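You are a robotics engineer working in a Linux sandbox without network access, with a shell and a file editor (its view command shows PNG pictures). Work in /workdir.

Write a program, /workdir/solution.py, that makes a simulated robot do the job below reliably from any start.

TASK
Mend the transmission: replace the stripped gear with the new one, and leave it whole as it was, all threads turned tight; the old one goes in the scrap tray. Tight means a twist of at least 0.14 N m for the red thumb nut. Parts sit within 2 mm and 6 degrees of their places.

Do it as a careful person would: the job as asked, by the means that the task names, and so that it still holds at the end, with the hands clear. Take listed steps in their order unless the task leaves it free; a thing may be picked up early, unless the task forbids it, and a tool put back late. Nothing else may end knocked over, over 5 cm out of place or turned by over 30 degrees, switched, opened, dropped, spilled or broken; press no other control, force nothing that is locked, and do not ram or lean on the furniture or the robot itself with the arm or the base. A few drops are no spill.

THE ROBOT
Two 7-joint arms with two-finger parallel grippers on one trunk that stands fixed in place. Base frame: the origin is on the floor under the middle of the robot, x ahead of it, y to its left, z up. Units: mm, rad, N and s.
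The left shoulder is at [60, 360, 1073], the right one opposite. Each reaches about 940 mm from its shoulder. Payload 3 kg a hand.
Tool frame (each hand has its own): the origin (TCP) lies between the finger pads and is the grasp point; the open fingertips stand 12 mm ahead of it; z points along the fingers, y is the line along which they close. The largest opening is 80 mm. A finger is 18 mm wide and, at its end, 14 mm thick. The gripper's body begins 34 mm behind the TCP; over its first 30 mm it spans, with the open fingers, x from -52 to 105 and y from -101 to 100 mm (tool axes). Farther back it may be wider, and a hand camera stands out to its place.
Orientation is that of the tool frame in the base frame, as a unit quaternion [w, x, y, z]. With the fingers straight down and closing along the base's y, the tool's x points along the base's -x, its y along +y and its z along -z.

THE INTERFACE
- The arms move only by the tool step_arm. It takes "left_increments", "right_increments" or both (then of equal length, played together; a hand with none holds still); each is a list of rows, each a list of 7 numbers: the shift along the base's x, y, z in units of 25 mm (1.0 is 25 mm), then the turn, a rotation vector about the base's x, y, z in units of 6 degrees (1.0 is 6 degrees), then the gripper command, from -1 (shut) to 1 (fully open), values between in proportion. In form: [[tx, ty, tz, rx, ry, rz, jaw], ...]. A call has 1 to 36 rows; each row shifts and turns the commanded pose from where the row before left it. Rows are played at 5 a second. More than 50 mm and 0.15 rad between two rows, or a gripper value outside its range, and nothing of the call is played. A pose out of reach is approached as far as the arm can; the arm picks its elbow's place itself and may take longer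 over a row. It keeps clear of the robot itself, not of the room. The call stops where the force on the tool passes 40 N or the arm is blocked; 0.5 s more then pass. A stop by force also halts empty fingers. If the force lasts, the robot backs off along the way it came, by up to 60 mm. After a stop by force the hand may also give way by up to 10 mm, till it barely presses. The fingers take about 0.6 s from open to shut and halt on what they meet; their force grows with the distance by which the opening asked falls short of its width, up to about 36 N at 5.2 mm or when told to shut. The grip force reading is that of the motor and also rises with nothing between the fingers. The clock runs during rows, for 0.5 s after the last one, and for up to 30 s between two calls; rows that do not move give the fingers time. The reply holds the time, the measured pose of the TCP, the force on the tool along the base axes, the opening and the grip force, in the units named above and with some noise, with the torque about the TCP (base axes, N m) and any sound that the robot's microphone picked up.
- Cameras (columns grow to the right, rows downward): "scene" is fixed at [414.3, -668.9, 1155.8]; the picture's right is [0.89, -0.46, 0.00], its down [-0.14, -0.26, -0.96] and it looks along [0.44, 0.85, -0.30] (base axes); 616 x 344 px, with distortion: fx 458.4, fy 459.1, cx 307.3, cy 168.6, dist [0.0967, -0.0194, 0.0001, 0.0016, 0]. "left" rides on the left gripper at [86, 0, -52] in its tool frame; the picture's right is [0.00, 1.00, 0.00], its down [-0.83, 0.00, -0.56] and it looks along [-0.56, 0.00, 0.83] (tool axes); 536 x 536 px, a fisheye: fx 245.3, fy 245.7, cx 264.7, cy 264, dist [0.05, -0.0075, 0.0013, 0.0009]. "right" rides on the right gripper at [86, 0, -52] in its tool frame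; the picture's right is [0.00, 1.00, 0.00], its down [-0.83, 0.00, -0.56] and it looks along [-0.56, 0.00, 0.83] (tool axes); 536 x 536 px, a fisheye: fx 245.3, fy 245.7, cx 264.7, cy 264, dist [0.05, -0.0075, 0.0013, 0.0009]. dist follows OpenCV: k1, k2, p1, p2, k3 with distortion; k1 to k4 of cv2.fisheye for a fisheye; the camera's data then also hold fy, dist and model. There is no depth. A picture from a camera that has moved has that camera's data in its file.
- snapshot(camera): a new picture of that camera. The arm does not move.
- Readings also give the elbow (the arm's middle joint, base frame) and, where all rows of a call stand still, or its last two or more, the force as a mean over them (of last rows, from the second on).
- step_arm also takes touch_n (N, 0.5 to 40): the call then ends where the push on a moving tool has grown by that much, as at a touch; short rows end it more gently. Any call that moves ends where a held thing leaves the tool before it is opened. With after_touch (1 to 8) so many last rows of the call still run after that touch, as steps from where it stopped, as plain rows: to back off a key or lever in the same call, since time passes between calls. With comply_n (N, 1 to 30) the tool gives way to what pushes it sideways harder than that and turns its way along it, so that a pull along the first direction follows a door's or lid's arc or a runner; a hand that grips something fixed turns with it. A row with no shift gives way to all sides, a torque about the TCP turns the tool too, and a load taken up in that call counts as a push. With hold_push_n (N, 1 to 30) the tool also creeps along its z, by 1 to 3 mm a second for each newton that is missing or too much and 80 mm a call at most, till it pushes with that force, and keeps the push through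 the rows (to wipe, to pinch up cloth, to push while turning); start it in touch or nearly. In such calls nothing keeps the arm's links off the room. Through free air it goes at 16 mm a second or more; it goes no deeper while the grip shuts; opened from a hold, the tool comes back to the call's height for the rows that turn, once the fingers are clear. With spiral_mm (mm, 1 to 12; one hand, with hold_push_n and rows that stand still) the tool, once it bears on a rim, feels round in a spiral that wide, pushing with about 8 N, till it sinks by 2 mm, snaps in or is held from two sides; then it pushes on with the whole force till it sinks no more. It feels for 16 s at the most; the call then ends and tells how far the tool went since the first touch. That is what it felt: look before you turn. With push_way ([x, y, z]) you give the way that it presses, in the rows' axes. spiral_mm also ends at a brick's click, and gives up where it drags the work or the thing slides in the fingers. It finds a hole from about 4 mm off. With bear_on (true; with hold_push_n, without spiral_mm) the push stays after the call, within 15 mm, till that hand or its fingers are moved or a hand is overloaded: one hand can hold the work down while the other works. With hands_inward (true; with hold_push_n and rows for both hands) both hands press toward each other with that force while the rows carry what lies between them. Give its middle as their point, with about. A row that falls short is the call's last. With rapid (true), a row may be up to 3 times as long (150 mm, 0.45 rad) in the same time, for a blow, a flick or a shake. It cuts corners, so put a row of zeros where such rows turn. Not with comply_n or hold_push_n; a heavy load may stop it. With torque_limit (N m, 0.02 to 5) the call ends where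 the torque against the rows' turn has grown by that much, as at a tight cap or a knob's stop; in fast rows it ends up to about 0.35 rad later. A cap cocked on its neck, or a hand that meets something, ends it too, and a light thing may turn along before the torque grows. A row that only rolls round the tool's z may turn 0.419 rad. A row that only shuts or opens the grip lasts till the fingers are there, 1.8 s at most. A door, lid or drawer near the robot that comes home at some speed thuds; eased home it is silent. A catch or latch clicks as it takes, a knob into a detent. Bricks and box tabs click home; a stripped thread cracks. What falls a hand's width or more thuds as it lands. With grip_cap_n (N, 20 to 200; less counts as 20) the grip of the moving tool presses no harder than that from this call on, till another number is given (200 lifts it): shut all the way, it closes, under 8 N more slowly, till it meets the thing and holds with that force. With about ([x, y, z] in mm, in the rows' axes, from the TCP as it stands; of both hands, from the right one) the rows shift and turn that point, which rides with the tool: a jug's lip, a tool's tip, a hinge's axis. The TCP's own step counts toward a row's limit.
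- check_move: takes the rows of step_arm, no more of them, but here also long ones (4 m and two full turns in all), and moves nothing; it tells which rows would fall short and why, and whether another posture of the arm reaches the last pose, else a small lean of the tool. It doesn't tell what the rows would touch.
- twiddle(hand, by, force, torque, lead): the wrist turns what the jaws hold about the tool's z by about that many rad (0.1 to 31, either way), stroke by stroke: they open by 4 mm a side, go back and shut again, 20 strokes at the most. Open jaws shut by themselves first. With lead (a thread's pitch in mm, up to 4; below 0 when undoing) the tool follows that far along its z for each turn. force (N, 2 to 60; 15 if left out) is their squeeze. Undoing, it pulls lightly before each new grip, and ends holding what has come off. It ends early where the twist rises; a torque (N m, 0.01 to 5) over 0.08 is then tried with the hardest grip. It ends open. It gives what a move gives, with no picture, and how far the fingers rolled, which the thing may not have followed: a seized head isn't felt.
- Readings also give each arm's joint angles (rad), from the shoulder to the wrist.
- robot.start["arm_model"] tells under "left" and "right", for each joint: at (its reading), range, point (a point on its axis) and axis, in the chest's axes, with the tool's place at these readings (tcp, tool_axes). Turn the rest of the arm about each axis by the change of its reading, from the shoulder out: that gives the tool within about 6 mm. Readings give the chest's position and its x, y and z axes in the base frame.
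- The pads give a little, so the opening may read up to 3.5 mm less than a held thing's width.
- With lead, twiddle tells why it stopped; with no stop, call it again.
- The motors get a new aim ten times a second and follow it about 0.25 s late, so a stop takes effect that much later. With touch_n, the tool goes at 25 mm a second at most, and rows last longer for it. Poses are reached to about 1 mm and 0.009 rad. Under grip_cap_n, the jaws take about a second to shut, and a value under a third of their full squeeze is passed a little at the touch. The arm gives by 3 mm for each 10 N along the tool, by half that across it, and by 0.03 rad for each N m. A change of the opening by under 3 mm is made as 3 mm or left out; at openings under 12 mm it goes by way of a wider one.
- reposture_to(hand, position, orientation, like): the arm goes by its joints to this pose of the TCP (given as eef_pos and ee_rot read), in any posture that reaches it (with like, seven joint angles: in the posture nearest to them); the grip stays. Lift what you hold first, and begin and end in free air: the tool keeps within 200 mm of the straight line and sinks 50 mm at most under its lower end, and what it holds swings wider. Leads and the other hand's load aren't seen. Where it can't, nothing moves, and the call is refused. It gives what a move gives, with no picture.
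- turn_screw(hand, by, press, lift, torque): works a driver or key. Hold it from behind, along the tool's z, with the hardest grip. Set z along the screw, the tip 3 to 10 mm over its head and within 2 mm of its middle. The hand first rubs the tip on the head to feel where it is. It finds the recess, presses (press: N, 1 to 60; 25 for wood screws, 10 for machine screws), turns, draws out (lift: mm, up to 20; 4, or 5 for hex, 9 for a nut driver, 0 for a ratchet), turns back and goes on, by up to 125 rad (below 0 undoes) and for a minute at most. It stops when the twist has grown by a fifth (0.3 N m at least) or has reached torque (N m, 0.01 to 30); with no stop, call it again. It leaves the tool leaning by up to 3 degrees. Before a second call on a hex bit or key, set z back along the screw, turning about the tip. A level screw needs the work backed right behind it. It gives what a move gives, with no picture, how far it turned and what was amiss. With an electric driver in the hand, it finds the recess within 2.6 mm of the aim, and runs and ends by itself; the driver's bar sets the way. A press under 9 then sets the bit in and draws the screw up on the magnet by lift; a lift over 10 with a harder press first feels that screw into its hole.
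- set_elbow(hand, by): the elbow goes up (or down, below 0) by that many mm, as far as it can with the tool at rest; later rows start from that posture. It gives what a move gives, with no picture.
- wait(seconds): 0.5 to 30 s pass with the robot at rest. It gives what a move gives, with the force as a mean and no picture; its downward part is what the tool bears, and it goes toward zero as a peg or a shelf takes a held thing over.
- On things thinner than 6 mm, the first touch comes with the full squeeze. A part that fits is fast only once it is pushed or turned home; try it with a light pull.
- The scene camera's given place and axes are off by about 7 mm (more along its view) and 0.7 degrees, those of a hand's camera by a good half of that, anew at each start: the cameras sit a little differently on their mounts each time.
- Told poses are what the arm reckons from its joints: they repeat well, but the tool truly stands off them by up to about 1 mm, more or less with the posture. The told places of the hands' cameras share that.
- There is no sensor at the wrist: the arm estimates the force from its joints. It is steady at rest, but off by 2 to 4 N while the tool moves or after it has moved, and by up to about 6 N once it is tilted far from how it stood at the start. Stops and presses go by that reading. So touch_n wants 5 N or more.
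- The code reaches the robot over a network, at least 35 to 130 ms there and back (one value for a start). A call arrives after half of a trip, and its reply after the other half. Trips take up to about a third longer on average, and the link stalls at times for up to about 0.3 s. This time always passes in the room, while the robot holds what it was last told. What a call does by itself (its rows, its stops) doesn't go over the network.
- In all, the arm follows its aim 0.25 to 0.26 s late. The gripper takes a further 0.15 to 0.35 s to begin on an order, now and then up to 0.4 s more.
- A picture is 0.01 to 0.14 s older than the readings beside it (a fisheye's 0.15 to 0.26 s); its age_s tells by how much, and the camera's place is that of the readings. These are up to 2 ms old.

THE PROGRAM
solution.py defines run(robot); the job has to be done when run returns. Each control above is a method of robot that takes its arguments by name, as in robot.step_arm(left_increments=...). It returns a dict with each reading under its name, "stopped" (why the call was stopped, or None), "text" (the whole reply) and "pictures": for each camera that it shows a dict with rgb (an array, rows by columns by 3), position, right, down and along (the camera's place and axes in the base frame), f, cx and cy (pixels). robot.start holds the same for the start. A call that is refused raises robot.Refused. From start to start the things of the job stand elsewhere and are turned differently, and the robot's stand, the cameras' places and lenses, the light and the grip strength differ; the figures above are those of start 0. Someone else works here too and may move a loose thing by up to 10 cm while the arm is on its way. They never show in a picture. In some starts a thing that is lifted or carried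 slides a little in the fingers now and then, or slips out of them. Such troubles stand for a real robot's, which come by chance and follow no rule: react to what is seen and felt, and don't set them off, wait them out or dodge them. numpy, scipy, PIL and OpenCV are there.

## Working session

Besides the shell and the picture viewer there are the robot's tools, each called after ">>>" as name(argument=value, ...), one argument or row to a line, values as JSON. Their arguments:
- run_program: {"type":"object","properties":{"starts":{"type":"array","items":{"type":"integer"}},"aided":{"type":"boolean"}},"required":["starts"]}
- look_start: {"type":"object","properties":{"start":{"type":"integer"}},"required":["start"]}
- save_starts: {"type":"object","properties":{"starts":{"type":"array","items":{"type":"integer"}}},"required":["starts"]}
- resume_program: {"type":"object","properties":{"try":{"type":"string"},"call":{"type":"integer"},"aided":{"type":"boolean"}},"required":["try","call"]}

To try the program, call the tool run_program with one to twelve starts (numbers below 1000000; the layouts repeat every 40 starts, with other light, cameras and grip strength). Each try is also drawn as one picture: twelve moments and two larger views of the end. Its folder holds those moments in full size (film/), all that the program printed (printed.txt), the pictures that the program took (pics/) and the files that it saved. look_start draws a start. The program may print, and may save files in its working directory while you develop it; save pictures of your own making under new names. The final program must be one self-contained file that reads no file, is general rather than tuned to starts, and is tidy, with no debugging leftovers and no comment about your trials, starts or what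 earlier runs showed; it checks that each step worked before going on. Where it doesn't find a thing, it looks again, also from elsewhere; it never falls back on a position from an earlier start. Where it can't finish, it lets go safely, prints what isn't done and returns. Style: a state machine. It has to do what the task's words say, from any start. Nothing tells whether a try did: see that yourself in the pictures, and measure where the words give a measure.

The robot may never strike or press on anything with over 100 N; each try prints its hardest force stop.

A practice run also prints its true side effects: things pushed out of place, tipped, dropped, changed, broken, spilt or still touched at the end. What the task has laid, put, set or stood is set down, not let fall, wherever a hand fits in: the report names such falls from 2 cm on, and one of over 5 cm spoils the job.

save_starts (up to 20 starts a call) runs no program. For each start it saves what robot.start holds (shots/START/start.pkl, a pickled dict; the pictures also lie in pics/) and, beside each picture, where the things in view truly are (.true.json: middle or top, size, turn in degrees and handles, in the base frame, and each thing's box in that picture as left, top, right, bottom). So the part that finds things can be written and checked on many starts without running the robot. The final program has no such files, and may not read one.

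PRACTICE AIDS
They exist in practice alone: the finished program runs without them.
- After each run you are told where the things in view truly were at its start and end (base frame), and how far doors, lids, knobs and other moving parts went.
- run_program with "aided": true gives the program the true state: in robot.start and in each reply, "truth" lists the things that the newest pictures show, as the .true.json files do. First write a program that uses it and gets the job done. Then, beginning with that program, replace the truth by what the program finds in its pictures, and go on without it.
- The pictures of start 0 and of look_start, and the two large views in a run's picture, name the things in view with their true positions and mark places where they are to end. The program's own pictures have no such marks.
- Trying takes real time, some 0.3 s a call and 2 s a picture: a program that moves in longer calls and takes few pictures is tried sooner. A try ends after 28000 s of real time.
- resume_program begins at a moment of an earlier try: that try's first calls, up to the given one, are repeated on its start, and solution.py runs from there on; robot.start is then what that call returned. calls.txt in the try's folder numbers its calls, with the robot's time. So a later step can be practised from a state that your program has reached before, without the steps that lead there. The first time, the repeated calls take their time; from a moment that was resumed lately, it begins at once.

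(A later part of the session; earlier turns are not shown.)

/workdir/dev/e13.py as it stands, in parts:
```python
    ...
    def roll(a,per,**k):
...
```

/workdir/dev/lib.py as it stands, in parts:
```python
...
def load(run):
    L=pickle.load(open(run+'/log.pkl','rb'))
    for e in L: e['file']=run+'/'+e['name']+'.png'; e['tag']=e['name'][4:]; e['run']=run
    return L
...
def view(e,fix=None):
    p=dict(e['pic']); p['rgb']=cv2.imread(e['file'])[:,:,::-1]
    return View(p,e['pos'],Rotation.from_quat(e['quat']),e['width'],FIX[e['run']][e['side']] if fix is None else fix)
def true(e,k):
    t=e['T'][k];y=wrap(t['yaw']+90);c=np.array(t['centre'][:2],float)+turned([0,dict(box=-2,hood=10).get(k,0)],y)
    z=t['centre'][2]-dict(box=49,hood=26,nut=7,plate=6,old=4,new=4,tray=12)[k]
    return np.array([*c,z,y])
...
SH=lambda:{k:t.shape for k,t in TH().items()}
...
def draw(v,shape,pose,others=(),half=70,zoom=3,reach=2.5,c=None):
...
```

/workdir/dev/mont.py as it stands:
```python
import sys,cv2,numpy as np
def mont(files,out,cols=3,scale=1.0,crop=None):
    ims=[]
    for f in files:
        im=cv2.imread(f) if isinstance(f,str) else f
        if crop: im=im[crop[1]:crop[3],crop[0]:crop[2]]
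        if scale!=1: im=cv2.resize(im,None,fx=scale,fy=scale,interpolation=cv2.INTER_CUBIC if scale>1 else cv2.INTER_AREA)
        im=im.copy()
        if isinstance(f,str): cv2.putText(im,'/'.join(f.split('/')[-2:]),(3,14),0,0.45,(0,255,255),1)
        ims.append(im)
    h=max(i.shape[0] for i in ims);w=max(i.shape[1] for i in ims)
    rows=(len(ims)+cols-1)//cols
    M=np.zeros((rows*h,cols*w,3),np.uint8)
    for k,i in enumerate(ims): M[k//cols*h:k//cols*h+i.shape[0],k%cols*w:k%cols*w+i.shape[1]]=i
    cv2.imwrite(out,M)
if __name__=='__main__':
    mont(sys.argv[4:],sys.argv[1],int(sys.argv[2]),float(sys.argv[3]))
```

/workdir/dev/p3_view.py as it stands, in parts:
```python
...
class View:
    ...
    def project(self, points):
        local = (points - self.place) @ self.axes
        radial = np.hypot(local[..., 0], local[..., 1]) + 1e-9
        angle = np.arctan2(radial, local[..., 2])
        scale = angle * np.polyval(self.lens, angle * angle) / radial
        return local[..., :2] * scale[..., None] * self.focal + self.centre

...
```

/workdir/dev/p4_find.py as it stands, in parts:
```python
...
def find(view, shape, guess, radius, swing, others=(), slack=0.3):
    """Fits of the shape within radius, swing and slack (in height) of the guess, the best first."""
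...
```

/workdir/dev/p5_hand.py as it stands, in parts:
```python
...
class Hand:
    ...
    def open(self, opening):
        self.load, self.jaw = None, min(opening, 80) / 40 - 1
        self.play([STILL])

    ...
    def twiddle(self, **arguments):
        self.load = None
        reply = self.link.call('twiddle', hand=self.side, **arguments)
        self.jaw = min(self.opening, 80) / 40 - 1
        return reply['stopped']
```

```bash
cd /workdir; cat runs/025_start7/log.txt | cut -c1-170
```

```text
wait yaw 0.00 [ 735.8 -150.9  846.8] F [1.7, -0.8, 1.6] T [0.05, 0.03, 0.0] w 40.8 0.0 nut 82.0 -90.0  
wait yaw 0.00 [ 735.8 -150.9  846.8] F [1.8, -0.8, 1.5] T [0.04, 0.05, 0.0] w 40.8 0.2 nut 82.0 -90.0  
wait yaw 0.00 [ 735.8 -150.9  846.8] F [1.7, -0.7, 1.5] T [0.04, 0.03, 0.0] w 40.8 0.1 nut 82.0 -90.0  
wait yaw 0.00 [ 735.8 -150.9  846.8] F [1.7, -0.7, 1.6] T [0.03, 0.04, 0.0] w 40.8 0.0 nut 82.0 -90.0  
wait2 yaw 0.00 [ 735.8 -150.9  846.8] F [1.9, -0.7, 1.6] T [0.04, 0.05, 0.0] w 40.8 0.1 nut 82.0 -90.0  
wait2 yaw 0.00 [ 735.8 -150.9  846.8] F [1.7, -0.7, 1.6] T [0.04, 0.04, 0.0] w 40.8 0.1 nut 82.0 -90.0  
wait2 yaw 0.00 [ 735.8 -150.9  846.8] F [1.9, -0.9, 1.5] T [0.06, 0.06, 0.0] w 40.8 0.0 nut 82.0 -90.0  
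still1 yaw 0.00 [ 735.8 -150.9  846.8] F [1.7, -0.8, 1.6] T [0.06, 0.03, 0.0] w 40.8 0.1 nut 82.0 -90.0  
still1 yaw 0.00 [ 735.8 -150.9  846.8] F [1.7, -0.7, 1.6] T [0.05, 0.04, 0.0] w 40.8 0.0 nut 82.0 -90.0  
still1 yaw 0.00 [ 735.8 -150.9  846.8] F [1.7, -0.7, 1.5] T [0.04, 0.04, 0.0] w 40.8 0.0 nut 82.0 -90.0  
roll3 yaw 3.09 [ 735.6 -151.4  846.8] F [1.9, -1.5, 1.8] T [0.05, -0.05, 0.11] w 40.8 0.2 nut 82.0 -90.0  
   wait yaw 3.09 [ 735.6 -151.4  846.8] F [1.8, -1.4, 1.8] T [0.04, -0.05, 0.12] w 40.8 0.2 nut 82.0 -90.0  
roll3 yaw 5.85 [ 735.5 -151.2  846.8] F [2.4, -1.1, 2.3] T [0.15, 0.01, 0.12] w 40.8 0.1 nut 82.0 -90.0  
   wait yaw 5.85 [ 735.5 -151.2  846.8] F [2.2, -1.2, 2.3] T [0.15, -0.01, 0.12] w 40.8 0.1 nut 82.0 -90.0  
roll-3 yaw 3.09 [ 735.6 -151.4  846.8] F [2.8, 0.1, 1.6] T [-0.27, 0.35, -0.08] w 40.8 0.1 nut 82.0 -90.0  
   wait yaw 3.09 [ 735.6 -151.4  846.8] F [2.9, -0.2, 1.8] T [-0.25, 0.36, -0.08] w 40.8 0.1 nut 82.0 -90.0  
roll-3 yaw 0.12 [ 735.6 -151.6  846.7] F [2.9, 0.2, 1.0] T [-0.18, 0.14, -0.03] w 40.8 0.0 nut 82.0 -90.0  
   wait yaw 0.12 [ 735.6 -151.6  846.7] F [3.1, 0.0, 0.8] T [-0.16, 0.15, -0.03] w 40.8 0.1 nut 82.0 -90.0  
roll-3 yaw -2.75 [ 735.6 -151.7  846.8] F [3.1, -0.7, 1.0] T [0.12, 0.09, 0.05] w 40.8 0.0 nut 82.0 -90.0  
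   wait yaw -2.75 [ 735.6 -151.7  846.8] F [3.1, -0.7, 1.0] T [0.14, 0.09, 0.05] w 40.8 0.1 nut 82.0 -90.0  
roll3 yaw -0.11 [ 735.6 -151.9  846.8] F [3.6, 0.8, 1.3] T [-0.12, 0.36, -0.08] w 40.8 0.2 nut 82.0 -90.0  
   wait yaw -0.11 [ 735.6 -151.9  846.9] F [3.5, 0.8, 1.4] T [-0.11, 0.36, -0.09] w 40.8 0.0 nut 82.0 -90.0  
roll3 yaw 2.75 [ 735.6 -151.1  847.3] F [3.8, -0.2, 0.2] T [-0.01, 0.36, 0.06] w 40.8 0.1 nut 82.0 -90.0  
   wait yaw 2.75 [ 735.6 -151.1  847.3] F [3.8, -0.3, 0.2] T [-0.01, 0.37, 0.06] w 40.8 0.0 nut 82.0 -90.0  
roll-3 yaw 0.34 [ 735.6 -151.1  847.3] F [2.7, -1.5, 0.3] T [0.21, 0.2, -0.04] w 40.8 0.1 nut 82.0 -90.0  
   wait yaw 0.34 [ 735.6 -151.1  847.3] F [2.6, -1.4, 0.1] T [0.2, 0.19, -0.04] w 40.8 0.0 nut 82.0 -90.0  
roll30 yaw 30.02 [ 735.3 -151.4  847.6] F [3.9, -1.5, 1.9] T [0.13, 0.43, -0.03] w 40.8 0.0 nut 82.0 -90.0  
   wait yaw 30.02 [ 735.3 -151.5  847.6] F [4.0, -1.6, 1.9] T [0.13, 0.44, -0.04] w 40.8 0.0 nut 82.0 -90.0  
roll3 yaw 33.10 [ 735.3 -151.5  847.6] F [3.3, -0.4, 2.3] T [-0.03, 0.21, 0.06] w 40.8 0.0 nut 82.0 -90.0  
   wait yaw 33.10 [ 735.3 -151.5  847.7] F [3.4, -0.4, 2.2] T [-0.03, 0.22, 0.05] w 40.8 0.0 nut 82.0 -90.0  
shut yaw 33.10 [ 735.2 -151.2  847.7] F [2.0, -0.1, 2.4] T [0.26, 0.08, -0.09] w 20.7 40.5 nut 82.0 -91.0  
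   wait yaw 33.24 [ 735.2 -151.3  847.7] F [1.8, 0.5, 2.3] T [0.34, 0.14, -0.05] w 20.7 40.3 nut 82.0 -91.0  
turn yaw 30.27 [ 735.2 -151.2  847.7] F [-1.4, -2.0, 10.4] T [0.08, 0.45, -0.06] w 20.7 40.0 nut 79.0 -91.0  
turn yaw 26.96 [ 735.3 -151.2  847.6] F [-1.2, -1.1, 10.0] T [0.06, 0.21, -0.1] w 20.7 39.7 nut 76.0 -91.0  
turn yaw 24.01 [ 735.4 -151.2  847.6] F [-2.6, -0.4, 11.4] T [-0.11, 0.3, 0.09] w 20.7 40.0 nut 73.0 -91.0  
   wait yaw 24.01 [ 735.4 -151.2  847.6] F [-1.2, 0.1, 10.3] T [-0.12, 0.34, 0.09] w 20.7 40.4 nut 72.0 -91.0  
turn yaw 21.21 [ 735.4 -151.2  847.6] F [-2.2, 0.4, 10.3] T [-0.26, 0.2, 0.06] w 20.7 39.5 nut 70.0 -91.0  
turn yaw 18.19 [ 735.5 -151.2  847.6] F [-2.2, -1.1, 10.4] T [-0.36, 0.04, 0.21] w 20.7 39.8 nut 66.0 -91.0  
turn yaw 15.06 [ 735.5 -151.1  847.6] F [-2.1, -2.2, 10.4] T [0.06, 0.14, 0.12] w 20.7 40.0 nut 63.0 -91.0  
   wait yaw 15.06 [ 735.6 -151.1  847.6] F [-1.4, -2.0, 10.3] T [-0.01, 0.26, 0.15] w 20.7 40.1 nut 63.0 -91.0  
turn yaw 12.17 [ 735.6 -151.1  847.5] F [-1.7, -1.5, 10.3] T [-0.1, 0.26, 0.17] w 20.7 39.9 nut 60.0 -91.0  
turn yaw 9.06 [ 735.7 -151.1  847.5] F [-3.3, -2.6, 10.9] T [0.04, 0.05, 0.0] w 20.7 39.8 nut 57.0 -91.0  
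turn yaw 6.42 [ 735.8 -151.1  847.5] F [-4.3, -2.4, 10.1] T [-0.15, -0.16, 0.07] w 20.7 39.9 nut 55.0 -91.0  
   wait yaw 5.96 [ 735.8 -151.1  847.5] F [-3.3, -2.2, 9.3] T [-0.01, -0.22, 0.1] w 20.7 40.0 nut 54.0 -91.0  
turn yaw 3.21 [ 735.8 -151.1  847.5] F [-4.0, -2.9, 12.1] T [0.01, 0.12, -0.02] w 20.7 40.2 nut 51.0 -91.0  
turn yaw 0.23 [ 735.9 -151.1  847.4] F [-2.7, -2.3, 10.6] T [-0.21, 0.19, 0.16] w 20.7 39.8 nut 48.0 -91.0  
turn yaw -2.86 [ 735.9 -151.1  847.4] F [-1.6, -2.0, 9.8] T [-0.07, 0.11, 0.0] w 20.7 39.8 nut 45.0 -91.0  
   wait yaw -2.98 [ 736.  -151.1  847.4] F [-2.2, -1.9, 10.5] T [-0.02, 0.11, 0.03] w 20.7 39.6 nut 45.0 -91.0  
turn yaw -5.73 [ 736.  -151.   847.4] F [-0.4, -1.9, 8.8] T [0.12, 0.39, -0.01] w 20.7 39.6 nut 42.0 -91.0  
turn yaw -8.83 [ 736.1 -151.   847.4] F [-3.2, -1.8, 10.9] T [0.04, 0.23, 0.0] w 20.7 40.0 nut 39.0 -91.0  
turn yaw -11.82 [ 735.9 -150.8  847.3] F [-3.0, -3.2, 11.5] T [0.14, 0.1, 0.1] w 20.7 40.5 nut 37.0 -91.0  
   wait yaw -11.93 [ 735.9 -150.8  847.3] F [-3.4, -3.1, 11.9] T [0.04, 0.09, 0.04] w 20.7 40.1 nut 36.0 -91.0  
turn yaw -14.70 [ 736.  -150.8  847.3] F [0.4, -3.7, 10.8] T [0.15, 0.23, 0.23] w 20.7 40.0 nut 34.0 -91.0  
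turn yaw -17.72 [ 736.  -150.8  847.2] F [2.7, -2.3, 8.7] T [0.05, 0.29, -0.01] w 20.7 40.0 nut 31.0 -91.0  
turn yaw -20.85 [ 736.  -150.8  847.2] F [1.6, -0.8, 11.3] T [-0.09, 0.28, 0.1] w 20.7 39.8 nut 28.0 -91.0  
   wait yaw -20.87 [ 736.  -150.8  847.2] F [3.2, 0.1, 9.7] T [-0.03, 0.29, 0.11] w 20.7 40.4 nut 28.0 -91.0  
turn yaw -23.65 [ 736.  -150.9  847.2] F [2.6, 1.0, 9.2] T [-0.15, 0.18, 0.2] w 20.7 40.3 nut 25.0 -91.0  
turn yaw -26.71 [ 736.1 -150.8  847.1] F [2.2, -0.9, 10.0] T [-0.13, 0.42, 0.17] w 20.7 40.2 nut 22.0 -91.0  
turn yaw -29.55 [ 736.1 -150.9  847.1] F [2.3, -0.1, 10.2] T [-0.21, 0.22, 0.18] w 20.7 40.1 nut 20.0 -91.0  
   wait yaw -29.66 [ 736.1 -150.9  847.1] F [3.1, 0.0, 9.7] T [-0.26, 0.25, 0.11] w 20.7 40.4 nut 19.0 -91.0  
turn yaw -32.77 [ 736.1 -150.9  847.1] F [1.7, -1.3, 9.5] T [-0.06, 0.3, 0.05] w 20.7 39.4 nut 17.0 -91.0  
turn yaw -35.75 [ 736.1 -150.9  847.1] F [2.8, -0.7, 9.3] T [-0.04, 0.47, 0.18] w 20.7 40.5 nut 14.0 -91.0  
turn yaw -38.65 [ 736.4 -151.1  847.1] F [1.1, -3.1, 9.8] T [0.04, 0.49, 0.28] w 20.7 40.2 nut 13.0 -91.0  
   wait yaw -38.79 [ 736.4 -151.   847.1] F [1.2, -3.1, 9.9] T [-0.01, 0.51, 0.27] w 20.7 39.8 nut 13.0 -91.0  
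turn yaw -41.73 [ 736.9 -151.2  847. ] F [0.9, -2.4, 10.2] T [-0.2, 0.46, 0.19] w 21.0 39.9 nut 12.0 -91.0  
turn yaw -44.67 [ 737.  -151.4  846.9] F [2.9, -2.3, 10.7] T [-0.13, 0.26, 0.16] w 21.0 40.3 nut 12.0 -91.0  
turn yaw -47.65 [ 737.  -151.4  846.9] F [2.6, -0.7, 10.5] T [-0.11, 0.15, 0.16] w 21.0 39.1 nut 11.0 -91.0  
   wait yaw -47.80 [ 737.  -151.4  846.9] F [2.4, -1.2, 10.9] T [-0.11, 0.17, 0.08] w 21.0 39.9 nut 11.0 -91.0  
turn yaw -50.57 [ 736.8 -151.3  846.9] F [1.0, -0.6, 9.5] T [0.0, 0.3, 0.0] w 21.0 40.1 nut 11.0 -91.0  
turn yaw -53.75 [ 736.9 -151.6  846.9] F [5.0, -0.6, 8.7] T [-0.17, 0.42, -0.04] w 21.0 39.7 nut 11.0 -91.0  
turn yaw -56.72 [ 736.8 -151.3  846.9] F [2.6, -1.1, 9.2] T [-0.07, 0.35, 0.13] w 21.0 39.7 nut 11.0 -91.0  
   wait yaw -56.82 [ 736.8 -151.3  846.9] F [1.6, -1.7, 9.8] T [0.04, 0.3, 0.05] w 21.0 40.2 nut 11.0 -91.0  
open yaw -56.82 [ 736.8 -151.4  846.9] F [4.4, -0.4, 1.9] T [-0.07, 0.29, 0.03] w 40.8 0.0 nut 11.0 -91.0  
   wait yaw -56.82 [ 736.8 -151.4  846.9] F [4.3, -0.5, 1.6] T [-0.05, 0.28, 0.03] w 40.8 0.0 nut 11.0 -91.0  
time: 903.0
left_eef_pos: [430.2, 280.6, 1073.1]
left_ee_rot: [-0.001, 0.002, 1.0, 0.001]
left_ft_force: [0.7, 0.3, 0.4]
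left_mean force: [0.63, 0.26, 0.39]
left_torque: [0.05, 0.11, -0.05]
left_gripper_width: 62.7
left_grasp_force: 0.0
left_joint angles: [0.028, -0.531, 0.171, 2.583, 0.096, 1.087, 0.126]
left_elbow: [-29.9, 349.1, 1387.1]
right_eef_pos: [736.8, -151.4, 846.9]
right_ee_rot: [-0.001, 0.476, 0.88, 0.005]
right_ft_force: [4.3, -0.4, 1.7]
right_mean force: [4.29, -0.51, 1.65]
right_torque: [-0.06, 0.28, 0.03]
right_gripper_width: 40.8
right_grasp_force: 0.1
right_joint angles: [0.419, 0.763, -0.148, 1.536, 0.15, 0.848, 1.204]
right_elbow: [318.0, -257.9, 1245.0]
chest position: [0.1, -0.1, 1073.0]
chest axes: [[1.0, 0.0, 0.0], [0.0, 1.0, 0.0], [0.0, 0.0, 1.0]]
```

```bash
cd /workdir; cat > dev/x0.py <<'E'
import numpy as np
from scipy.spatial.transform import Rotation as R
def run(robot):
    side='right'
    last={}
    F=open('log.txt','w',buffering=1)
    def rep(tag,r):
        for t in r.get('truth') or []: last[t['name']]=t
        q=np.roll(r[side+'_ee_rot'],-1);yaw=(R.from_quat(q)*R.from_quat([0,1,0,0]).inv()).as_euler('ZYX',degrees=True)[0]
        print(tag,'t %.0f yaw %.2f'%(r['time'],yaw),np.round(r[side+'_eef_pos'],1),'F',r[side+'_ft_force'],'Tz',r[side+'_torque'][2],'w',r[side+'_gripper_width'],r[side+'_grasp_force'],'nut',last.get('red thumb nut',{}).get('yaw'),last.get('transmission',{}).get('yaw'),r.get('fingers rolled',''),r.get('heard') or '',r['stopped'] or '',file=F)
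        return r
    def step(rz,jaw,n=1,still=0,**k): return robot.step_arm(**{side+'_increments':[[0,0,0,0,0,rz/6/n,jaw]]*n+[[0,0,0,0,0,0,jaw]]*still},**k)
    jaw=robot.start[side+'_gripper_width']/40-1
E
cat dev/x0.py - > solution.py <<'E'
    for t in (.1,.1,.12,.14,.14,.16,.18,.2,.2,.25,.3,.4):
        r=rep('tw%.2f'%t,robot.twiddle(hand=side,by=6,force=20,lead=1,torque=t))
        rep('   ',step(0,jaw))
    print(r['text'],file=F)
E
```

```text
(no output)
```

>>> resume_program(
  try="024_start7",
  call=320,
  aided=true,
)

```text
start 7: the program ran to its end; ended at 1079 s after 24 calls; force stops 0; side effects: none; picture: runs/026_start7/film.png
truly, at the start (base frame, mm): new gear middle [750.0, -330.0, 759.0], turned -90.0 degrees; pressure plate middle [735.0, -150.0, 828.0], turned -90.0 degrees; red thumb nut middle [735.0, -150.0, 841.0], turned -90.0 degrees; clear gear hood middle [735.0, -160.0, 828.0], turned -90.0 degrees; stripped gear middle [735.0, -150.0, 818.0], turned -90.0 degrees; spur scrap top [750.0, 45.0, 752.0], turned -90.0 degrees; scrap tray middle [750.0, 45.0, 760.0], turned -90.0 degrees; transmission middle [735.0, -148.0, 797.0], turned -90.0 degrees; repair board middle [740.0, -150.0, 753.0], turned -90.0 degrees
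truly, at the end (base frame, mm): new gear middle [730.0, -149.0, 818.0], turned -69.0 degrees; pressure plate middle [730.0, -149.0, 828.0], turned -133.0 degrees; red thumb nut middle [730.0, -149.0, 841.0], turned -7.0 degrees; clear gear hood middle [637.0, -274.0, 774.0], turned -89.0 degrees; stripped gear middle [748.0, 42.0, 756.0], turned -74.0 degrees; spur scrap top [750.0, 45.0, 752.0], turned -90.0 degrees; transmission middle [731.0, -147.0, 797.0], turned -127.0 degrees; repair board middle [740.0, -150.0, 753.0], turned -90.0 degrees; scrap tray middle [750.0, 45.0, 760.0], turned -90.0 degrees; transmission leaflet middle [1062.0, -167.0, 873.0], turned -89.0 degrees
```

```bash
cd /workdir; cat runs/026_start7/log.txt | cut -c1-330
```

```text
tw0.10 t 799 yaw -23.18 [ 735.2 -151.2  846.6] F [3.2, -1.2, 1.8] Tz 0.08 w 33.9 0.0 nut 53.0 -91.0 0.157  the twist at the wrist rose to the torque asked for
    t 800 yaw -23.18 [ 735.2 -151.2  846.6] F [3.0, -1.3, 1.8] Tz 0.08 w 41.1 0.0 nut 53.0 -91.0   
tw0.10 t 812 yaw -23.18 [ 735.2 -151.3  846.6] F [4.1, -0.4, 2.0] Tz 0.04 w 33.0 0.0 nut 52.0 -91.0 0.017  the twist at the wrist rose to the torque asked for
    t 813 yaw -23.18 [ 735.2 -151.2  846.6] F [4.0, -0.4, 2.3] Tz 0.04 w 41.1 0.0 nut 52.0 -91.0   
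tw0.12 t 825 yaw -24.35 [ 735.2 -151.3  846.6] F [2.2, -1.5, 0.7] Tz -0.09 w 33.0 0.0 nut 51.0 -91.0 0.017  the twist at the wrist rose to the torque asked for
    t 826 yaw -24.35 [ 735.2 -151.3  846.6] F [2.3, -1.5, 0.6] Tz -0.1 w 41.1 0.1 nut 51.0 -91.0   
tw0.14 t 838 yaw -25.88 [ 735.2 -151.2  846.7] F [2.9, -0.4, 1.0] Tz -0.08 w 33.0 0.1 nut 49.0 -91.0 0.017  the twist at the wrist rose to the torque asked for
    t 840 yaw -25.88 [ 735.2 -151.2  846.7] F [2.9, -0.5, 0.9] Tz -0.07 w 41.1 0.1 nut 49.0 -91.0   
tw0.14 t 852 yaw -27.41 [ 735.1 -151.1  846.7] F [2.8, 0.3, 2.3] Tz -0.12 w 33.0 0.1 nut 48.0 -91.0 0.017  the twist at the wrist rose to the torque asked for
    t 853 yaw -27.41 [ 735.1 -151.1  846.7] F [2.9, 0.3, 2.1] Tz -0.12 w 41.1 0.0 nut 48.0 -91.0   
tw0.16 t 866 yaw -30.13 [ 735.1 -151.1  846.7] F [3.2, -3.0, 0.7] Tz -0.06 w 33.0 0.0 nut 45.0 -91.0 0.035  the twist at the wrist rose to the torque asked for
    t 866 yaw -30.13 [ 735.1 -151.1  846.7] F [3.0, -3.0, 0.7] Tz -0.06 w 41.1 0.1 nut 45.0 -91.0   
tw0.18 t 879 yaw -34.08 [ 735.3 -151.3  846.7] F [0.6, -0.1, -0.9] Tz 0.0 w 33.0 0.1 nut 41.0 -91.0 0.035  the twist at the wrist rose to the torque asked for
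    t 880 yaw -34.08 [ 735.3 -151.3  846.7] F [0.9, 0.0, -1.0] Tz 0.0 w 41.1 0.1 nut 41.0 -91.0   
tw0.20 t 892 yaw -39.77 [ 734.8 -150.7  846.6] F [2.2, -0.2, 2.4] Tz 0.17 w 33.0 0.0 nut 37.0 -92.0 0.017  the twist at the wrist rose to the torque asked for
    t 893 yaw -39.77 [ 734.8 -150.7  846.7] F [2.3, -0.4, 2.5] Tz 0.18 w 41.1 0.0 nut 37.0 -92.0   
tw0.20 t 917 yaw 76.10 [ 734.3 -151.3  846.6] F [4.0, -0.7, 0.6] Tz -0.05 w 33.0 0.0 nut 32.0 -95.0 1.117  the twist at the wrist rose to the torque asked for
    t 918 yaw 76.19 [ 734.3 -151.3  846.6] F [4.1, -0.7, 0.7] Tz -0.05 w 41.1 0.0 nut 32.0 -95.0   
tw0.25 t 979 yaw -134.97 [ 730.6 -150.3  846.4] F [2.8, -1.5, 1.3] Tz 0.01 w 33.3 0.1 nut 7.0 -117.0 3.107  
    t 980 yaw -134.97 [ 730.6 -150.3  846.4] F [2.7, -1.4, 1.0] Tz 0.01 w 41.4 0.0 nut 7.0 -117.0   
tw0.30 t 1015 yaw -134.82 [ 730.6 -150.3  846.4] F [2.4, -1.5, 1.3] Tz 0.04 w 21.3 18.9 nut 7.0 -117.0 0.035  the arm has no room for the strokes
    t 1016 yaw -134.82 [ 730.6 -150.3  846.4] F [2.5, -1.6, 1.2] Tz 0.03 w 41.4 0.1 nut 7.0 -117.0   
tw0.40 t 1078 yaw -52.82 [ 730.4 -149.3  845.4] F [2.8, -0.5, 0.7] Tz -0.08 w 33.9 0.0 nut -7.0 -127.0 1.344  it turns too hard, or the strokes slip, at about 0.34 N m
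    t 1079 yaw -52.82 [ 730.3 -149.3  845.4] F [3.0, -0.5, 0.6] Tz -0.09 w 40.8 0.0 nut -7.0 -127.0   
time: 1077.8
left_eef_pos: [430.2, 280.6, 1073.1]
left_ee_rot: [-0.001, 0.002, 1.0, 0.001]
left_ft_force: [0.7, 0.8, 0.0]
left_mean force: [0.71, 0.72, -0.08]
left_torque: [-0.02, 0.1, 0.02]
left_gripper_width: 62.7
left_grasp_force: 0.1
left_joint angles: [0.028, -0.531, 0.169, 2.583, 0.096, 1.087, 0.126]
left_elbow: [-29.9, 349.1, 1387.1]
right_eef_pos: [730.4, -149.3, 845.4]
right_ee_rot: [0.003, 0.445, 0.896, -0.001]
right_ft_force: [2.8, -0.5, 0.7]
right_mean force: [2.94, -0.39, 0.55]
right_torque: [0.04, 0.26, -0.08]
right_gripper_width: 33.9
right_grasp_force: 0.0
right_joint angles: [1.107, 1.203, -1.148, 1.491, 1.136, 1.206, 0.698]
right_elbow: [265.1, -119.0, 1154.9]
chest position: [0.1, -0.1, 1073.0]
chest axes: [[1.0, 0.0, 0.0], [0.0, 1.0, 0.0], [0.0, 0.0, 1.0]]
fingers rolled: 1.344
strokes: 7
stopped: it turns too hard, or the strokes slip, at about 0.34 N m
```

```bash
cd /workdir; cat dev/x0.py - > solution.py <<'E'
    for lim in (.02,.03,.05,.1):
        rep('free+%.2f'%lim,step(60,jaw,20,torque_limit=lim));rep('free-',step(-40,jaw,20,torque_limit=lim))
    for lim in (.05,.05,.1,.1,.14,.14,.2,.2,.2,.25,.25,.3,.3):
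        rep('shut',step(0,-1,2,grip_cap_n=200))
        rep('  press',step(0,-1,3,hold_push_n=10))
        rep('  lim%.2f'%lim,step(-72,-1,36,torque_limit=lim,hold_push_n=10))
        rep('  open',step(0,jaw))
        r=robot.step_arm(right_increments=[[0,0,2.2/25,0,0,0,jaw]]*3);rep('  eased',r)
E
```

```text
(no output)
```

>>> resume_program(
  try="024_start7",
  call=320,
  aided=true,
)

```text
start 7: the program ran to its end; ended at 898 s after 73 calls; force stops 0; side effects: none; picture: runs/027_start7/film.png
truly, at the start (base frame, mm): new gear middle [750.0, -330.0, 759.0], turned -90.0 degrees; pressure plate middle [735.0, -150.0, 828.0], turned -90.0 degrees; red thumb nut middle [735.0, -150.0, 841.0], turned -90.0 degrees; clear gear hood middle [735.0, -160.0, 828.0], turned -90.0 degrees; stripped gear middle [735.0, -150.0, 818.0], turned -90.0 degrees; spur scrap top [750.0, 45.0, 752.0], turned -90.0 degrees; scrap tray middle [750.0, 45.0, 760.0], turned -90.0 degrees; transmission middle [735.0, -148.0, 797.0], turned -90.0 degrees; repair board middle [740.0, -150.0, 753.0], turned -90.0 degrees
truly, at the end (base frame, mm): new gear middle [736.0, -150.0, 818.0], turned -31.0 degrees; pressure plate middle [736.0, -150.0, 828.0], turned -92.0 degrees; red thumb nut middle [736.0, -150.0, 841.0], turned 81.0 degrees; clear gear hood middle [637.0, -274.0, 774.0], turned -89.0 degrees; stripped gear middle [748.0, 42.0, 756.0], turned -74.0 degrees; spur scrap top [750.0, 45.0, 752.0], turned -90.0 degrees; transmission middle [736.0, -148.0, 797.0], turned -91.0 degrees; repair board middle [740.0, -150.0, 753.0], turned -90.0 degrees; scrap tray middle [750.0, 45.0, 760.0], turned -90.0 degrees; transmission leaflet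 middle [1062.0, -167.0, 873.0], turned -89.0 degrees
```

```bash
cd /workdir; cat runs/027_start7/log.txt | cut -c1-250
```

```text
free+0.02 t 786 yaw 1.49 [ 735.8 -151.3  846.7] F [2.8, -0.7, 1.9] Tz 0.05 w 40.8 0.0 nut 82.0 -90.0   stopped in row 2 (right hand): the torque grew by the amount asked; the commanded pose is now the measured one
free- t 788 yaw -11.25 [ 735.7 -151.   846.7] F [2.8, -1.3, 1.1] Tz -0.02 w 40.8 0.0 nut 82.0 -90.0   stopped in row 8 (right hand): the torque grew by the amount asked; the commanded pose is now the measured one
free+0.03 t 790 yaw -9.06 [ 735.8 -151.2  846.7] F [2.2, -0.5, 1.2] Tz -0.02 w 40.8 0.0 nut 82.0 -90.0   stopped in row 3 (right hand): the torque grew by the amount asked; the commanded pose is now the measured one
free- t 790 yaw -9.76 [ 735.9 -151.1  846.9] F [2.3, -1.2, 1.4] Tz 0.12 w 40.8 0.0 nut 82.0 -90.0   stopped in row 2 (right hand): the torque grew by the amount asked; the commanded pose is now the measured one
free+0.05 t 792 yaw -9.40 [ 735.9 -151.1  846.8] F [1.8, -1.7, 1.3] Tz 0.12 w 40.8 0.1 nut 82.0 -90.0   stopped in row 2 (right hand): the torque grew by the amount asked; the commanded pose is now the measured one
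free- t 795 yaw -39.01 [ 736.1 -151.5  847.1] F [3.2, -0.2, 1.4] Tz -0.01 w 40.8 0.0 nut 82.0 -90.0   stopped in row 17 (right hand): the torque grew by the amount asked; the commanded pose is now the measured one
free+0.10 t 799 yaw -0.80 [ 736.2 -151.9  846.9] F [2.7, 0.1, -0.2] Tz 0.1 w 40.8 0.1 nut 82.0 -90.0   stopped in row 14 (right hand): the torque grew by the amount asked; the commanded pose is now the measured one
free- t 804 yaw -40.96 [ 736.6 -151.6  847.2] F [2.0, 0.2, 1.9] Tz -0.05 w 40.8 0.1 nut 82.0 -90.0   
shut t 805 yaw -40.96 [ 736.6 -151.7  847.1] F [2.3, -1.0, 2.1] Tz -0.12 w 21.0 39.9 nut 82.0 -90.0   
  press t 806 yaw -40.75 [ 736.6 -151.7  847.1] F [-2.0, -2.4, 11.5] Tz -0.13 w 21.0 39.5 nut 82.0 -90.0   
  lim0.05 t 807 yaw -40.96 [ 736.6 -151.7  847.1] F [1.8, 0.0, 2.3] Tz -0.25 w 21.0 39.4 nut 82.0 -90.0   stopped in row 2 (right hand): the torque grew by the amount asked; the commanded pose is now the measured one
  open t 808 yaw -40.96 [ 736.6 -151.7  847. ] F [2.3, 0.3, 1.6] Tz -0.24 w 41.1 0.1 nut 82.0 -90.0   
  eased t 810 yaw -40.96 [ 736.7 -151.5  853.8] F [3.5, 0.5, 1.5] Tz -0.15 w 41.1 0.0 nut 82.0 -90.0   
shut t 811 yaw -40.96 [ 736.6 -151.6  853.7] F [2.7, -0.1, 1.5] Tz -0.15 w 20.7 39.6 nut 82.0 -90.0   
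  press t 812 yaw -40.96 [ 736.6 -151.5  853.7] F [-0.7, -1.2, 10.5] Tz -0.16 w 20.7 40.2 nut 82.0 -90.0   
  lim0.05 t 813 yaw -41.22 [ 736.6 -151.5  853.7] F [3.6, -0.1, 1.5] Tz -0.05 w 20.7 40.2 nut 82.0 -90.0   stopped in row 2 (right hand): the torque grew by the amount asked; the commanded pose is now the measured one
  open t 814 yaw -41.22 [ 736.6 -151.5  853.7] F [3.2, 0.0, 1.2] Tz -0.03 w 40.8 0.1 nut 82.0 -90.0   
  eased t 815 yaw -41.22 [ 736.5 -151.1  859.8] F [4.0, 0.3, 1.0] Tz 0.0 w 40.8 0.1 nut 82.0 -90.0   
shut t 817 yaw -41.22 [ 736.5 -151.1  860. ] F [4.3, 0.1, 2.4] Tz -0.04 w 0.0 25.2 nut 82.0 -91.0   
  press t 818 yaw -41.22 [ 736.5 -151.1  860. ] F [0.7, -1.1, 10.7] Tz -0.06 w 0.0 25.7 nut 82.0 -91.0   
  lim0.10 t 819 yaw -46.41 [ 737.7 -152.6  860. ] F [3.5, -1.1, 3.4] Tz 0.05 w 0.0 25.1 nut 82.0 -91.0   stopped in row 4 (right hand): the torque grew by the amount asked; the commanded pose is now the measured one
  open t 821 yaw -46.41 [ 737.7 -151.6  860.2] F [3.1, -1.0, 2.4] Tz -0.05 w 40.2 0.1 nut 82.0 -91.0   
  eased t 822 yaw -46.41 [ 737.7 -151.7  866.3] F [2.3, -0.9, 2.8] Tz 0.04 w 40.2 0.0 nut 82.0 -91.0   
shut t 824 yaw -46.41 [ 737.6 -151.7  866.4] F [2.2, -1.0, 3.0] Tz 0.05 w 0.0 27.9 nut 82.0 -91.0   
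  press t 825 yaw -46.41 [ 737.7 -151.9  860.1] F [2.7, -1.7, 2.9] Tz 0.02 w 0.0 28.3 nut 82.0 -91.0   
  lim0.10 t 826 yaw -51.95 [ 737.9 -152.2  859.8] F [2.3, -1.1, 2.7] Tz 0.01 w 0.0 28.1 nut 82.0 -91.0   stopped in row 4 (right hand): the torque grew by the amount asked; the commanded pose is now the measured one
  open t 828 yaw -52.11 [ 737.9 -152.3  859.9] F [2.5, -1.6, 1.9] Tz 0.01 w 40.5 0.1 nut 82.0 -91.0   
  eased t 829 yaw -52.11 [ 738.  -152.2  866.4] F [3.0, 0.8, 1.2] Tz -0.02 w 40.5 0.0 nut 82.0 -91.0   
shut t 830 yaw -52.11 [ 738.1 -152.2  866.3] F [3.1, 0.9, 1.1] Tz -0.02 w 0.0 27.4 nut 82.0 -91.0   
  press t 832 yaw -52.11 [ 738.7 -152.3  859.9] F [1.3, 0.3, 5.0] Tz 0.11 w 0.0 27.0 nut 82.0 -91.0   
  lim0.14 t 834 yaw -65.50 [ 739.1 -154.5  859.9] F [2.5, 0.2, 3.9] Tz 0.24 w 0.0 26.5 nut 82.0 -91.0   stopped in row 9 (right hand): the torque grew by the amount asked; the commanded pose is now the measured one
  open t 836 yaw -65.60 [ 739.1 -154.5  859.9] F [3.0, -0.2, 3.3] Tz 0.24 w 40.2 0.0 nut 82.0 -91.0   
  eased t 837 yaw -65.60 [ 739.  -154.8  866.2] F [2.7, 0.0, 2.2] Tz -0.07 w 40.2 0.1 nut 82.0 -91.0   
shut t 838 yaw -65.60 [ 739.  -154.8  866.2] F [2.5, -0.1, 2.3] Tz -0.07 w 0.0 28.1 nut 82.0 -91.0   
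  press t 840 yaw -65.60 [ 739.1 -154.3  859.7] F [2.7, 0.1, 2.4] Tz 0.11 w 0.0 28.4 nut 82.0 -91.0   
  lim0.14 t 843 yaw -86.92 [ 740.2 -156.4  859.8] F [2.4, -0.5, 3.3] Tz 0.1 w 0.0 28.1 nut 81.0 -91.0   stopped in row 12 (right hand): the torque grew by the amount asked; the commanded pose is now the measured one
  open t 845 yaw -86.92 [ 740.3 -156.4  860. ] F [2.9, -0.6, 2.0] Tz 0.06 w 41.1 0.1 nut 81.0 -91.0   
  eased t 846 yaw -86.92 [ 740.4 -156.5  866.3] F [2.2, -1.6, 1.7] Tz -0.05 w 41.1 0.0 nut 81.0 -91.0   
shut t 847 yaw -86.92 [ 740.4 -156.5  866.2] F [2.4, -1.6, 1.5] Tz -0.05 w 0.0 21.9 nut 81.0 -91.0   
  press t 849 yaw -86.92 [ 740.2 -156.7  859.7] F [2.4, -0.6, 3.3] Tz 0.13 w 0.0 21.8 nut 81.0 -91.0   
  lim0.20 t 854 yaw -135.08 [ 740.  -157.3  860.1] F [0.9, -4.4, 7.7] Tz 0.04 w 0.0 21.3 nut 81.0 -91.0   
  open t 856 yaw -134.97 [ 740.  -157.1  860.1] F [3.1, -1.7, 2.3] Tz 0.14 w 41.1 0.0 nut 81.0 -91.0   
  eased t 857 yaw -134.97 [ 740.1 -156.5  863.9] F [3.3, -2.4, 1.2] Tz -0.04 w 41.1 0.0 nut 81.0 -91.0   
shut t 859 yaw -134.97 [ 740.2 -156.5  863.9] F [3.2, -2.5, 1.2] Tz -0.04 w 0.0 22.9 nut 81.0 -91.0   
  press t 860 yaw -134.97 [ 740.1 -156.6  860. ] F [1.8, -2.0, 9.1] Tz 0.05 w 0.0 23.6 nut 81.0 -91.0   
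  lim0.20 t 861 yaw -134.97 [ 740.  -156.7  860. ] F [1.1, -2.4, 8.2] Tz 0.06 w 0.0 22.7 nut 81.0 -91.0   
  open t 862 yaw -134.97 [ 740.  -156.8  860. ] F [3.6, -1.1, 1.3] Tz -0.04 w 40.8 0.1 nut 81.0 -91.0   
  eased t 864 yaw -134.97 [ 740.7 -157.7  861.9] F [1.5, -0.6, 1.7] Tz -0.06 w 40.8 0.1 nut 81.0 -91.0   
shut t 866 yaw -134.97 [ 739.9 -156.8  862.2] F [2.2, -1.8, 0.8] Tz -0.06 w 0.0 24.7 nut 81.0 -91.0   
  press t 868 yaw -134.97 [ 739.4 -155.6  859.9] F [1.7, -2.0, 10.1] Tz 0.08 w 0.0 24.4 nut 81.0 -91.0   
  lim0.20 t 868 yaw -134.97 [ 739.4 -155.5  859.9] F [2.8, -1.6, 10.3] Tz 0.06 w 0.0 24.1 nut 81.0 -91.0   
  open t 870 yaw -134.97 [ 739.2 -155.6  859.9] F [3.2, -1.6, 2.2] Tz 0.2 w 40.8 0.1 nut 81.0 -91.0   
  eased t 871 yaw -134.97 [ 739.3 -155.6  864.1] F [3.2, -1.2, 2.0] Tz 0.14 w 40.8 0.1 nut 81.0 -91.0   
shut t 873 yaw -134.97 [ 739.2 -155.6  864.1] F [3.4, -1.1, 1.9] Tz 0.14 w 0.0 25.1 nut 81.0 -91.0   
  press t 874 yaw -134.97 [ 739.3 -155.8  859.8] F [2.3, -1.2, 7.0] Tz 0.16 w 0.0 25.5 nut 81.0 -91.0   
  lim0.25 t 875 yaw -134.97 [ 739.3 -155.7  859.8] F [4.2, 0.2, 6.3] Tz 0.14 w 0.0 25.8 nut 81.0 -91.0   
  open t 877 yaw -134.97 [ 739.2 -155.8  859.9] F [2.6, -1.5, 3.0] Tz 0.03 w 40.2 0.0 nut 81.0 -91.0   
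  eased t 879 yaw -134.97 [ 739.2 -156.7  864.7] F [3.1, -0.1, 1.7] Tz -0.1 w 40.2 0.1 nut 81.0 -91.0   
shut t 881 yaw -134.97 [ 738.1 -155.9  864.4] F [3.0, 0.1, 1.9] Tz 0.07 w 0.0 27.8 nut 81.0 -91.0   
  press t 882 yaw -134.97 [ 738.2 -156.3  860. ] F [2.4, 0.7, 6.7] Tz 0.05 w 0.0 28.9 nut 81.0 -91.0   
  lim0.25 t 883 yaw -134.97 [ 738.2 -156.3  860. ] F [2.6, 0.5, 6.7] Tz 0.08 w 0.0 28.7 nut 81.0 -91.0   
  open t 885 yaw -134.97 [ 738.2 -156.5  860. ] F [3.4, 1.0, 1.4] Tz -0.06 w 41.4 0.1 nut 81.0 -91.0   
  eased t 886 yaw -134.97 [ 738.3 -155.9  864.4] F [3.7, 0.4, 1.7] Tz -0.17 w 41.4 0.1 nut 81.0 -91.0   
shut t 888 yaw -134.97 [ 738.3 -155.9  864.3] F [3.8, 0.5, 1.7] Tz -0.17 w 0.0 21.0 nut 81.0 -91.0   
  press t 888 yaw -134.97 [ 738.3 -155.9  864.3] F [3.7, 0.6, 1.6] Tz -0.17 w 0.0 21.5 nut 81.0 -91.0   
  lim0.30 t 889 yaw -134.97 [ 738.3 -155.9  864.3] F [3.7, 0.4, 1.6] Tz -0.17 w 0.0 20.6 nut 81.0 -91.0   
  open t 891 yaw -134.97 [ 738.3 -155.9  864.3] F [3.8, 0.6, 1.7] Tz -0.17 w 40.8 0.2 nut 81.0 -91.0   
  eased t 892 yaw -134.97 [ 738.3 -155.8  870.7] F [0.4, 0.2, 1.0] Tz 0.0 w 40.8 0.0 nut 81.0 -91.0   
shut t 893 yaw -134.97 [ 738.3 -155.6  870.8] F [0.4, 0.3, 1.0] Tz 0.0 w 0.0 25.4 nut 81.0 -91.0   
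  press t 894 yaw -134.97 [ 737.  -154.   862.3] F [2.2, 0.1, 1.6] Tz -0.05 w 0.0 25.6 nut 81.0 -91.0   
  lim0.30 t 895 yaw -134.97 [ 737.1 -154.2  862.4] F [2.2, 0.4, 1.6] Tz -0.05 w 0.0 25.4 nut 81.0 -91.0   
  open t 896 yaw -134.97 [ 737.1 -154.1  862.4] F [2.4, 0.2, 1.6] Tz -0.05 w 41.1 0.1 nut 81.0 -91.0   
  eased t 898 yaw -134.97 [ 736.7 -154.4  867.5] F [2.0, -0.4, 1.5] Tz -0.2 w 41.1 0.1 nut 81.0 -91.0   
```

```bash
cd /workdir; cat >> dev/lib.py <<'E'
def load2(run):
    L=pickle.load(open(run+'/log.pkl','rb'))
    for i,e in enumerate(L): e['file']=run+'/v%03d.png'%i; e['tag']=e['name'][4:]; e['run']=run; e['i']=i
    return L
def view2(e):
    v=view(e,e['fix'])
    if e['load']: v.held=[(SH()[e['load']],np.r_[e['pos']-e['rise']*UP,e['yaw']+e['turn']])]
    return v
E
cat > dev/t23.py <<'E'
from lib import *
ims=[]
for run,idx in(('runs/024_start0',(34,35,36,39)),('runs/024_start4',None)):
    L=load2(run);es=[e for e in L if e['load']=='new' and 'line_up' in e['tag']]
    if idx: es=[L[i] for i in idx]
    for e in es[:4]:
        v=view2(e);p=v.held[0][1];q,a=find(v,GEAR_SHAPE,p,4,36)[0];print(e['name'],q-true(e,'new'),a)
        ims.append(draw(v,GEAR_SHAPE,q,[],45,400/90,c=v.project((q[:3]+6*UP)[None])[0]))
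mont(ims,'m.png',4)
E
python3 dev/t23.py; grep -A0 " load " runs/024_start*/log.txt | cut -c10-120 | head -80
```

```text
034_gear_in.line_up.locate [-1.05  0.34  0.78 -3.72] 0.8741721854304636
035_gear_in.line_up.locate [-1.65 -0.02  1.15 -1.21] 0.8807947019867549
036_gear_in.line_up.locate [-2.27  0.46  1.42  1.77] 0.9144736842105263
039_gear_in.line_up.locate [-1.88  0.55  1.34 -2.48] 0.8947368421052632
035_gear_in.line_up.locate [-0.18  0.87  0.32 -4.55] 0.8811188811188811
036_gear_in.line_up.locate [-0.01  0.2   1.16 -3.34] 0.9027777777777778
037_gear_in.line_up.locate [-0.32  0.74  1.12 -1.33] 0.8620689655172413
038_gear_in.line_up.locate [-0.1   0.85  1.09 -4.2 ] 0.9027777777777778
start0/log.txt:203   485     load [ -1.2   0.7 -11.8  -2.8] rel err [-0.  -0.6  0.4 -4.2]

start0/log.txt:210   491     load [ -1.3   0.8 -11.5  -0.6] rel err [-0.6 -1.2  0.8 -1.7]

start0/log.txt:216   496     load [ -1.9   0.7 -11.7   2. ] rel err [-1.  -0.5  1.   1.2]

start0/log.txt:222   501     load [ -1.2   0.5 -11.3   0.5] rel err [-0.3 -0.5  0.7 -0.6]

start0/log.txt:228   506     load [ -1.6   0.6 -11.4   0.3] rel err [-0.3 -0.7  1.1 -0.5]

start0/log.txt:234   510     load [ -1.6   0.2 -11.5  -1.7] rel err [-0.6 -0.3  0.9 -3. ]

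start0/log.txt:266   557     load [  0.1   0.8 -12.8   1.6] rel err [0.4 0.7 0.2 1. ]

start0/log.txt:273   564     load [ -0.1   0.8 -12.5   0.5] rel err [-0.5  0.9  0.8 -0.4]

start0/log.txt:303   603     load [  0.8   1.3 -17.2   0. ] rel err [ 1.3  0.2 -0.4 -0.6]

start0/log.txt:310   609     load [  0.5   1.8 -16.9   0. ] rel err [ 0.1  0.7 -0.7 -0.4]

start0/log.txt:316   614     load [  0.6   1.4 -17.1   0. ] rel err [ 0.   0.7 -0.1 -0.3]

start0/log.txt:345   652     load [  -0.1    1.1  -12.9 -110.8] rel err [ 0.1  0.9  0.4 -0.7]

start0/log.txt:352   658     load [   0.6    1.1  -13.  -110.8] rel err [ 0.9 -0.1 -0.4 -0.5]

start0/log.txt:357   662     load [   0.2    1.3  -13.1 -110.8] rel err [ 0.6  0.2 -0.3 -0.4]

start0/log.txt:460   934     load [ -0.6   1.  -45.1  -0.4] rel err [-0.6 -0.1  0.  -0.5]

start0/log.txt:467   940     load [ -1.1   1.2 -44.9  -0.8] rel err [-0.6 -0.6 -0.2 -0.4]

start13/log.txt:206   474     load [   0.7    0.   -12.5 -103.7] rel err [ 0.8 -0.   0.1  1.8]

start13/log.txt:213   480     load [   0.8    0.6  -12.4 -105.8] rel err [ 0.3  0.3  0.6 -0.3]

start13/log.txt:219   485     load [   1.     0.4  -12.3 -104.9] rel err [0.6 0.7 0.2 0. ]

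start13/log.txt:249   522     load [  0.3   0.2 -15.9   0.3] rel err [ 1.6 -0.2 -0.4 -0.1]

start13/log.txt:256   528     load [ -0.    0.8 -15.7   0.3] rel err [ 1.4  0.5 -0.9  0.1]

start13/log.txt:262   533     load [ -0.3   0.9 -15.7   0.3] rel err [ 1.4  0.9 -0.4  0. ]

start13/log.txt:287   567     load [  1.4   0.8 -13.6 139.9] rel err [ 2.   0.9 -0.9 -0. ]

start13/log.txt:294   572     load [  1.9   0.6 -13.5 139.9] rel err [ 2.1  0.3 -1.  -0.1]

start13/log.txt:300   577     load [  1.5   0.7 -13.5 139.9] rel err [ 1.4  0.1 -1.4 -0.1]

start13/log.txt:406   867     load [ -0.7   0.6 -44.9  -0.3] rel err [ 0.1  0.5 -0.2  0.1]

start13/log.txt:413   872     load [ -1.3   0.7 -44.7  -0.1] rel err [-0.5  0.1 -0.3  0.4]

start13/log.txt:419   877     load [ -1.1   1.  -44.7  -0.7] rel err [ 0.3  0.3  0.4 -0.8]

start4/log.txt:204   496     load [  0.3  -0.2 -12.1 -64.7] rel err [-0.6  0.9  0.2 -4.7]

start4/log.txt:211   503     load [  0.1   0.3 -12.  -63.6] rel err [-0.3  0.2  1.1 -3.5]

start4/log.txt:214   506     load [  0.4   0.1 -12.  -61. ] rel err [-0.7  0.8  1.  -1.5]

start4/log.txt:220   511     load [ -0.1   0.4 -11.9 -63.6] rel err [-0.2  0.7  1.  -4.4]

start4/log.txt:226   516     load [  0.    0.1 -12.2 -60.4] rel err [-0.5  0.4  0.5 -0.9]

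start4/log.txt:232   522     load [  0.4   0.3 -12.1 -61.8] rel err [-0.3  0.8  0.6 -2.1]

start4/log.txt:262   570     load [  0.1   0.2 -11.7 -62.3] rel err [ 1.1  0.1  0.2 -3.1]

start4/log.txt:269   576     load [ -0.1   1.  -12.  -61.4] rel err [ 0.2  0.7  0.3 -2.4]

start4/log.txt:275   581     load [ -0.    0.6 -11.8 -61.7] rel err [ 0.4  0.4  0.3 -3.1]

start4/log.txt:281   586     load [  0.2  -0.1 -11.6 -58.9] rel err [ 1.2 -0.4  0.6 -0.2]

start4/log.txt:287   592     load [  0.1   0.5 -11.7 -62.7] rel err [ 0.3  0.5  0.8 -3.6]

start4/log.txt:293   597     load [ -0.3   0.6 -11.7 -59.8] rel err [-0.   0.5  0.6 -0.8]
```

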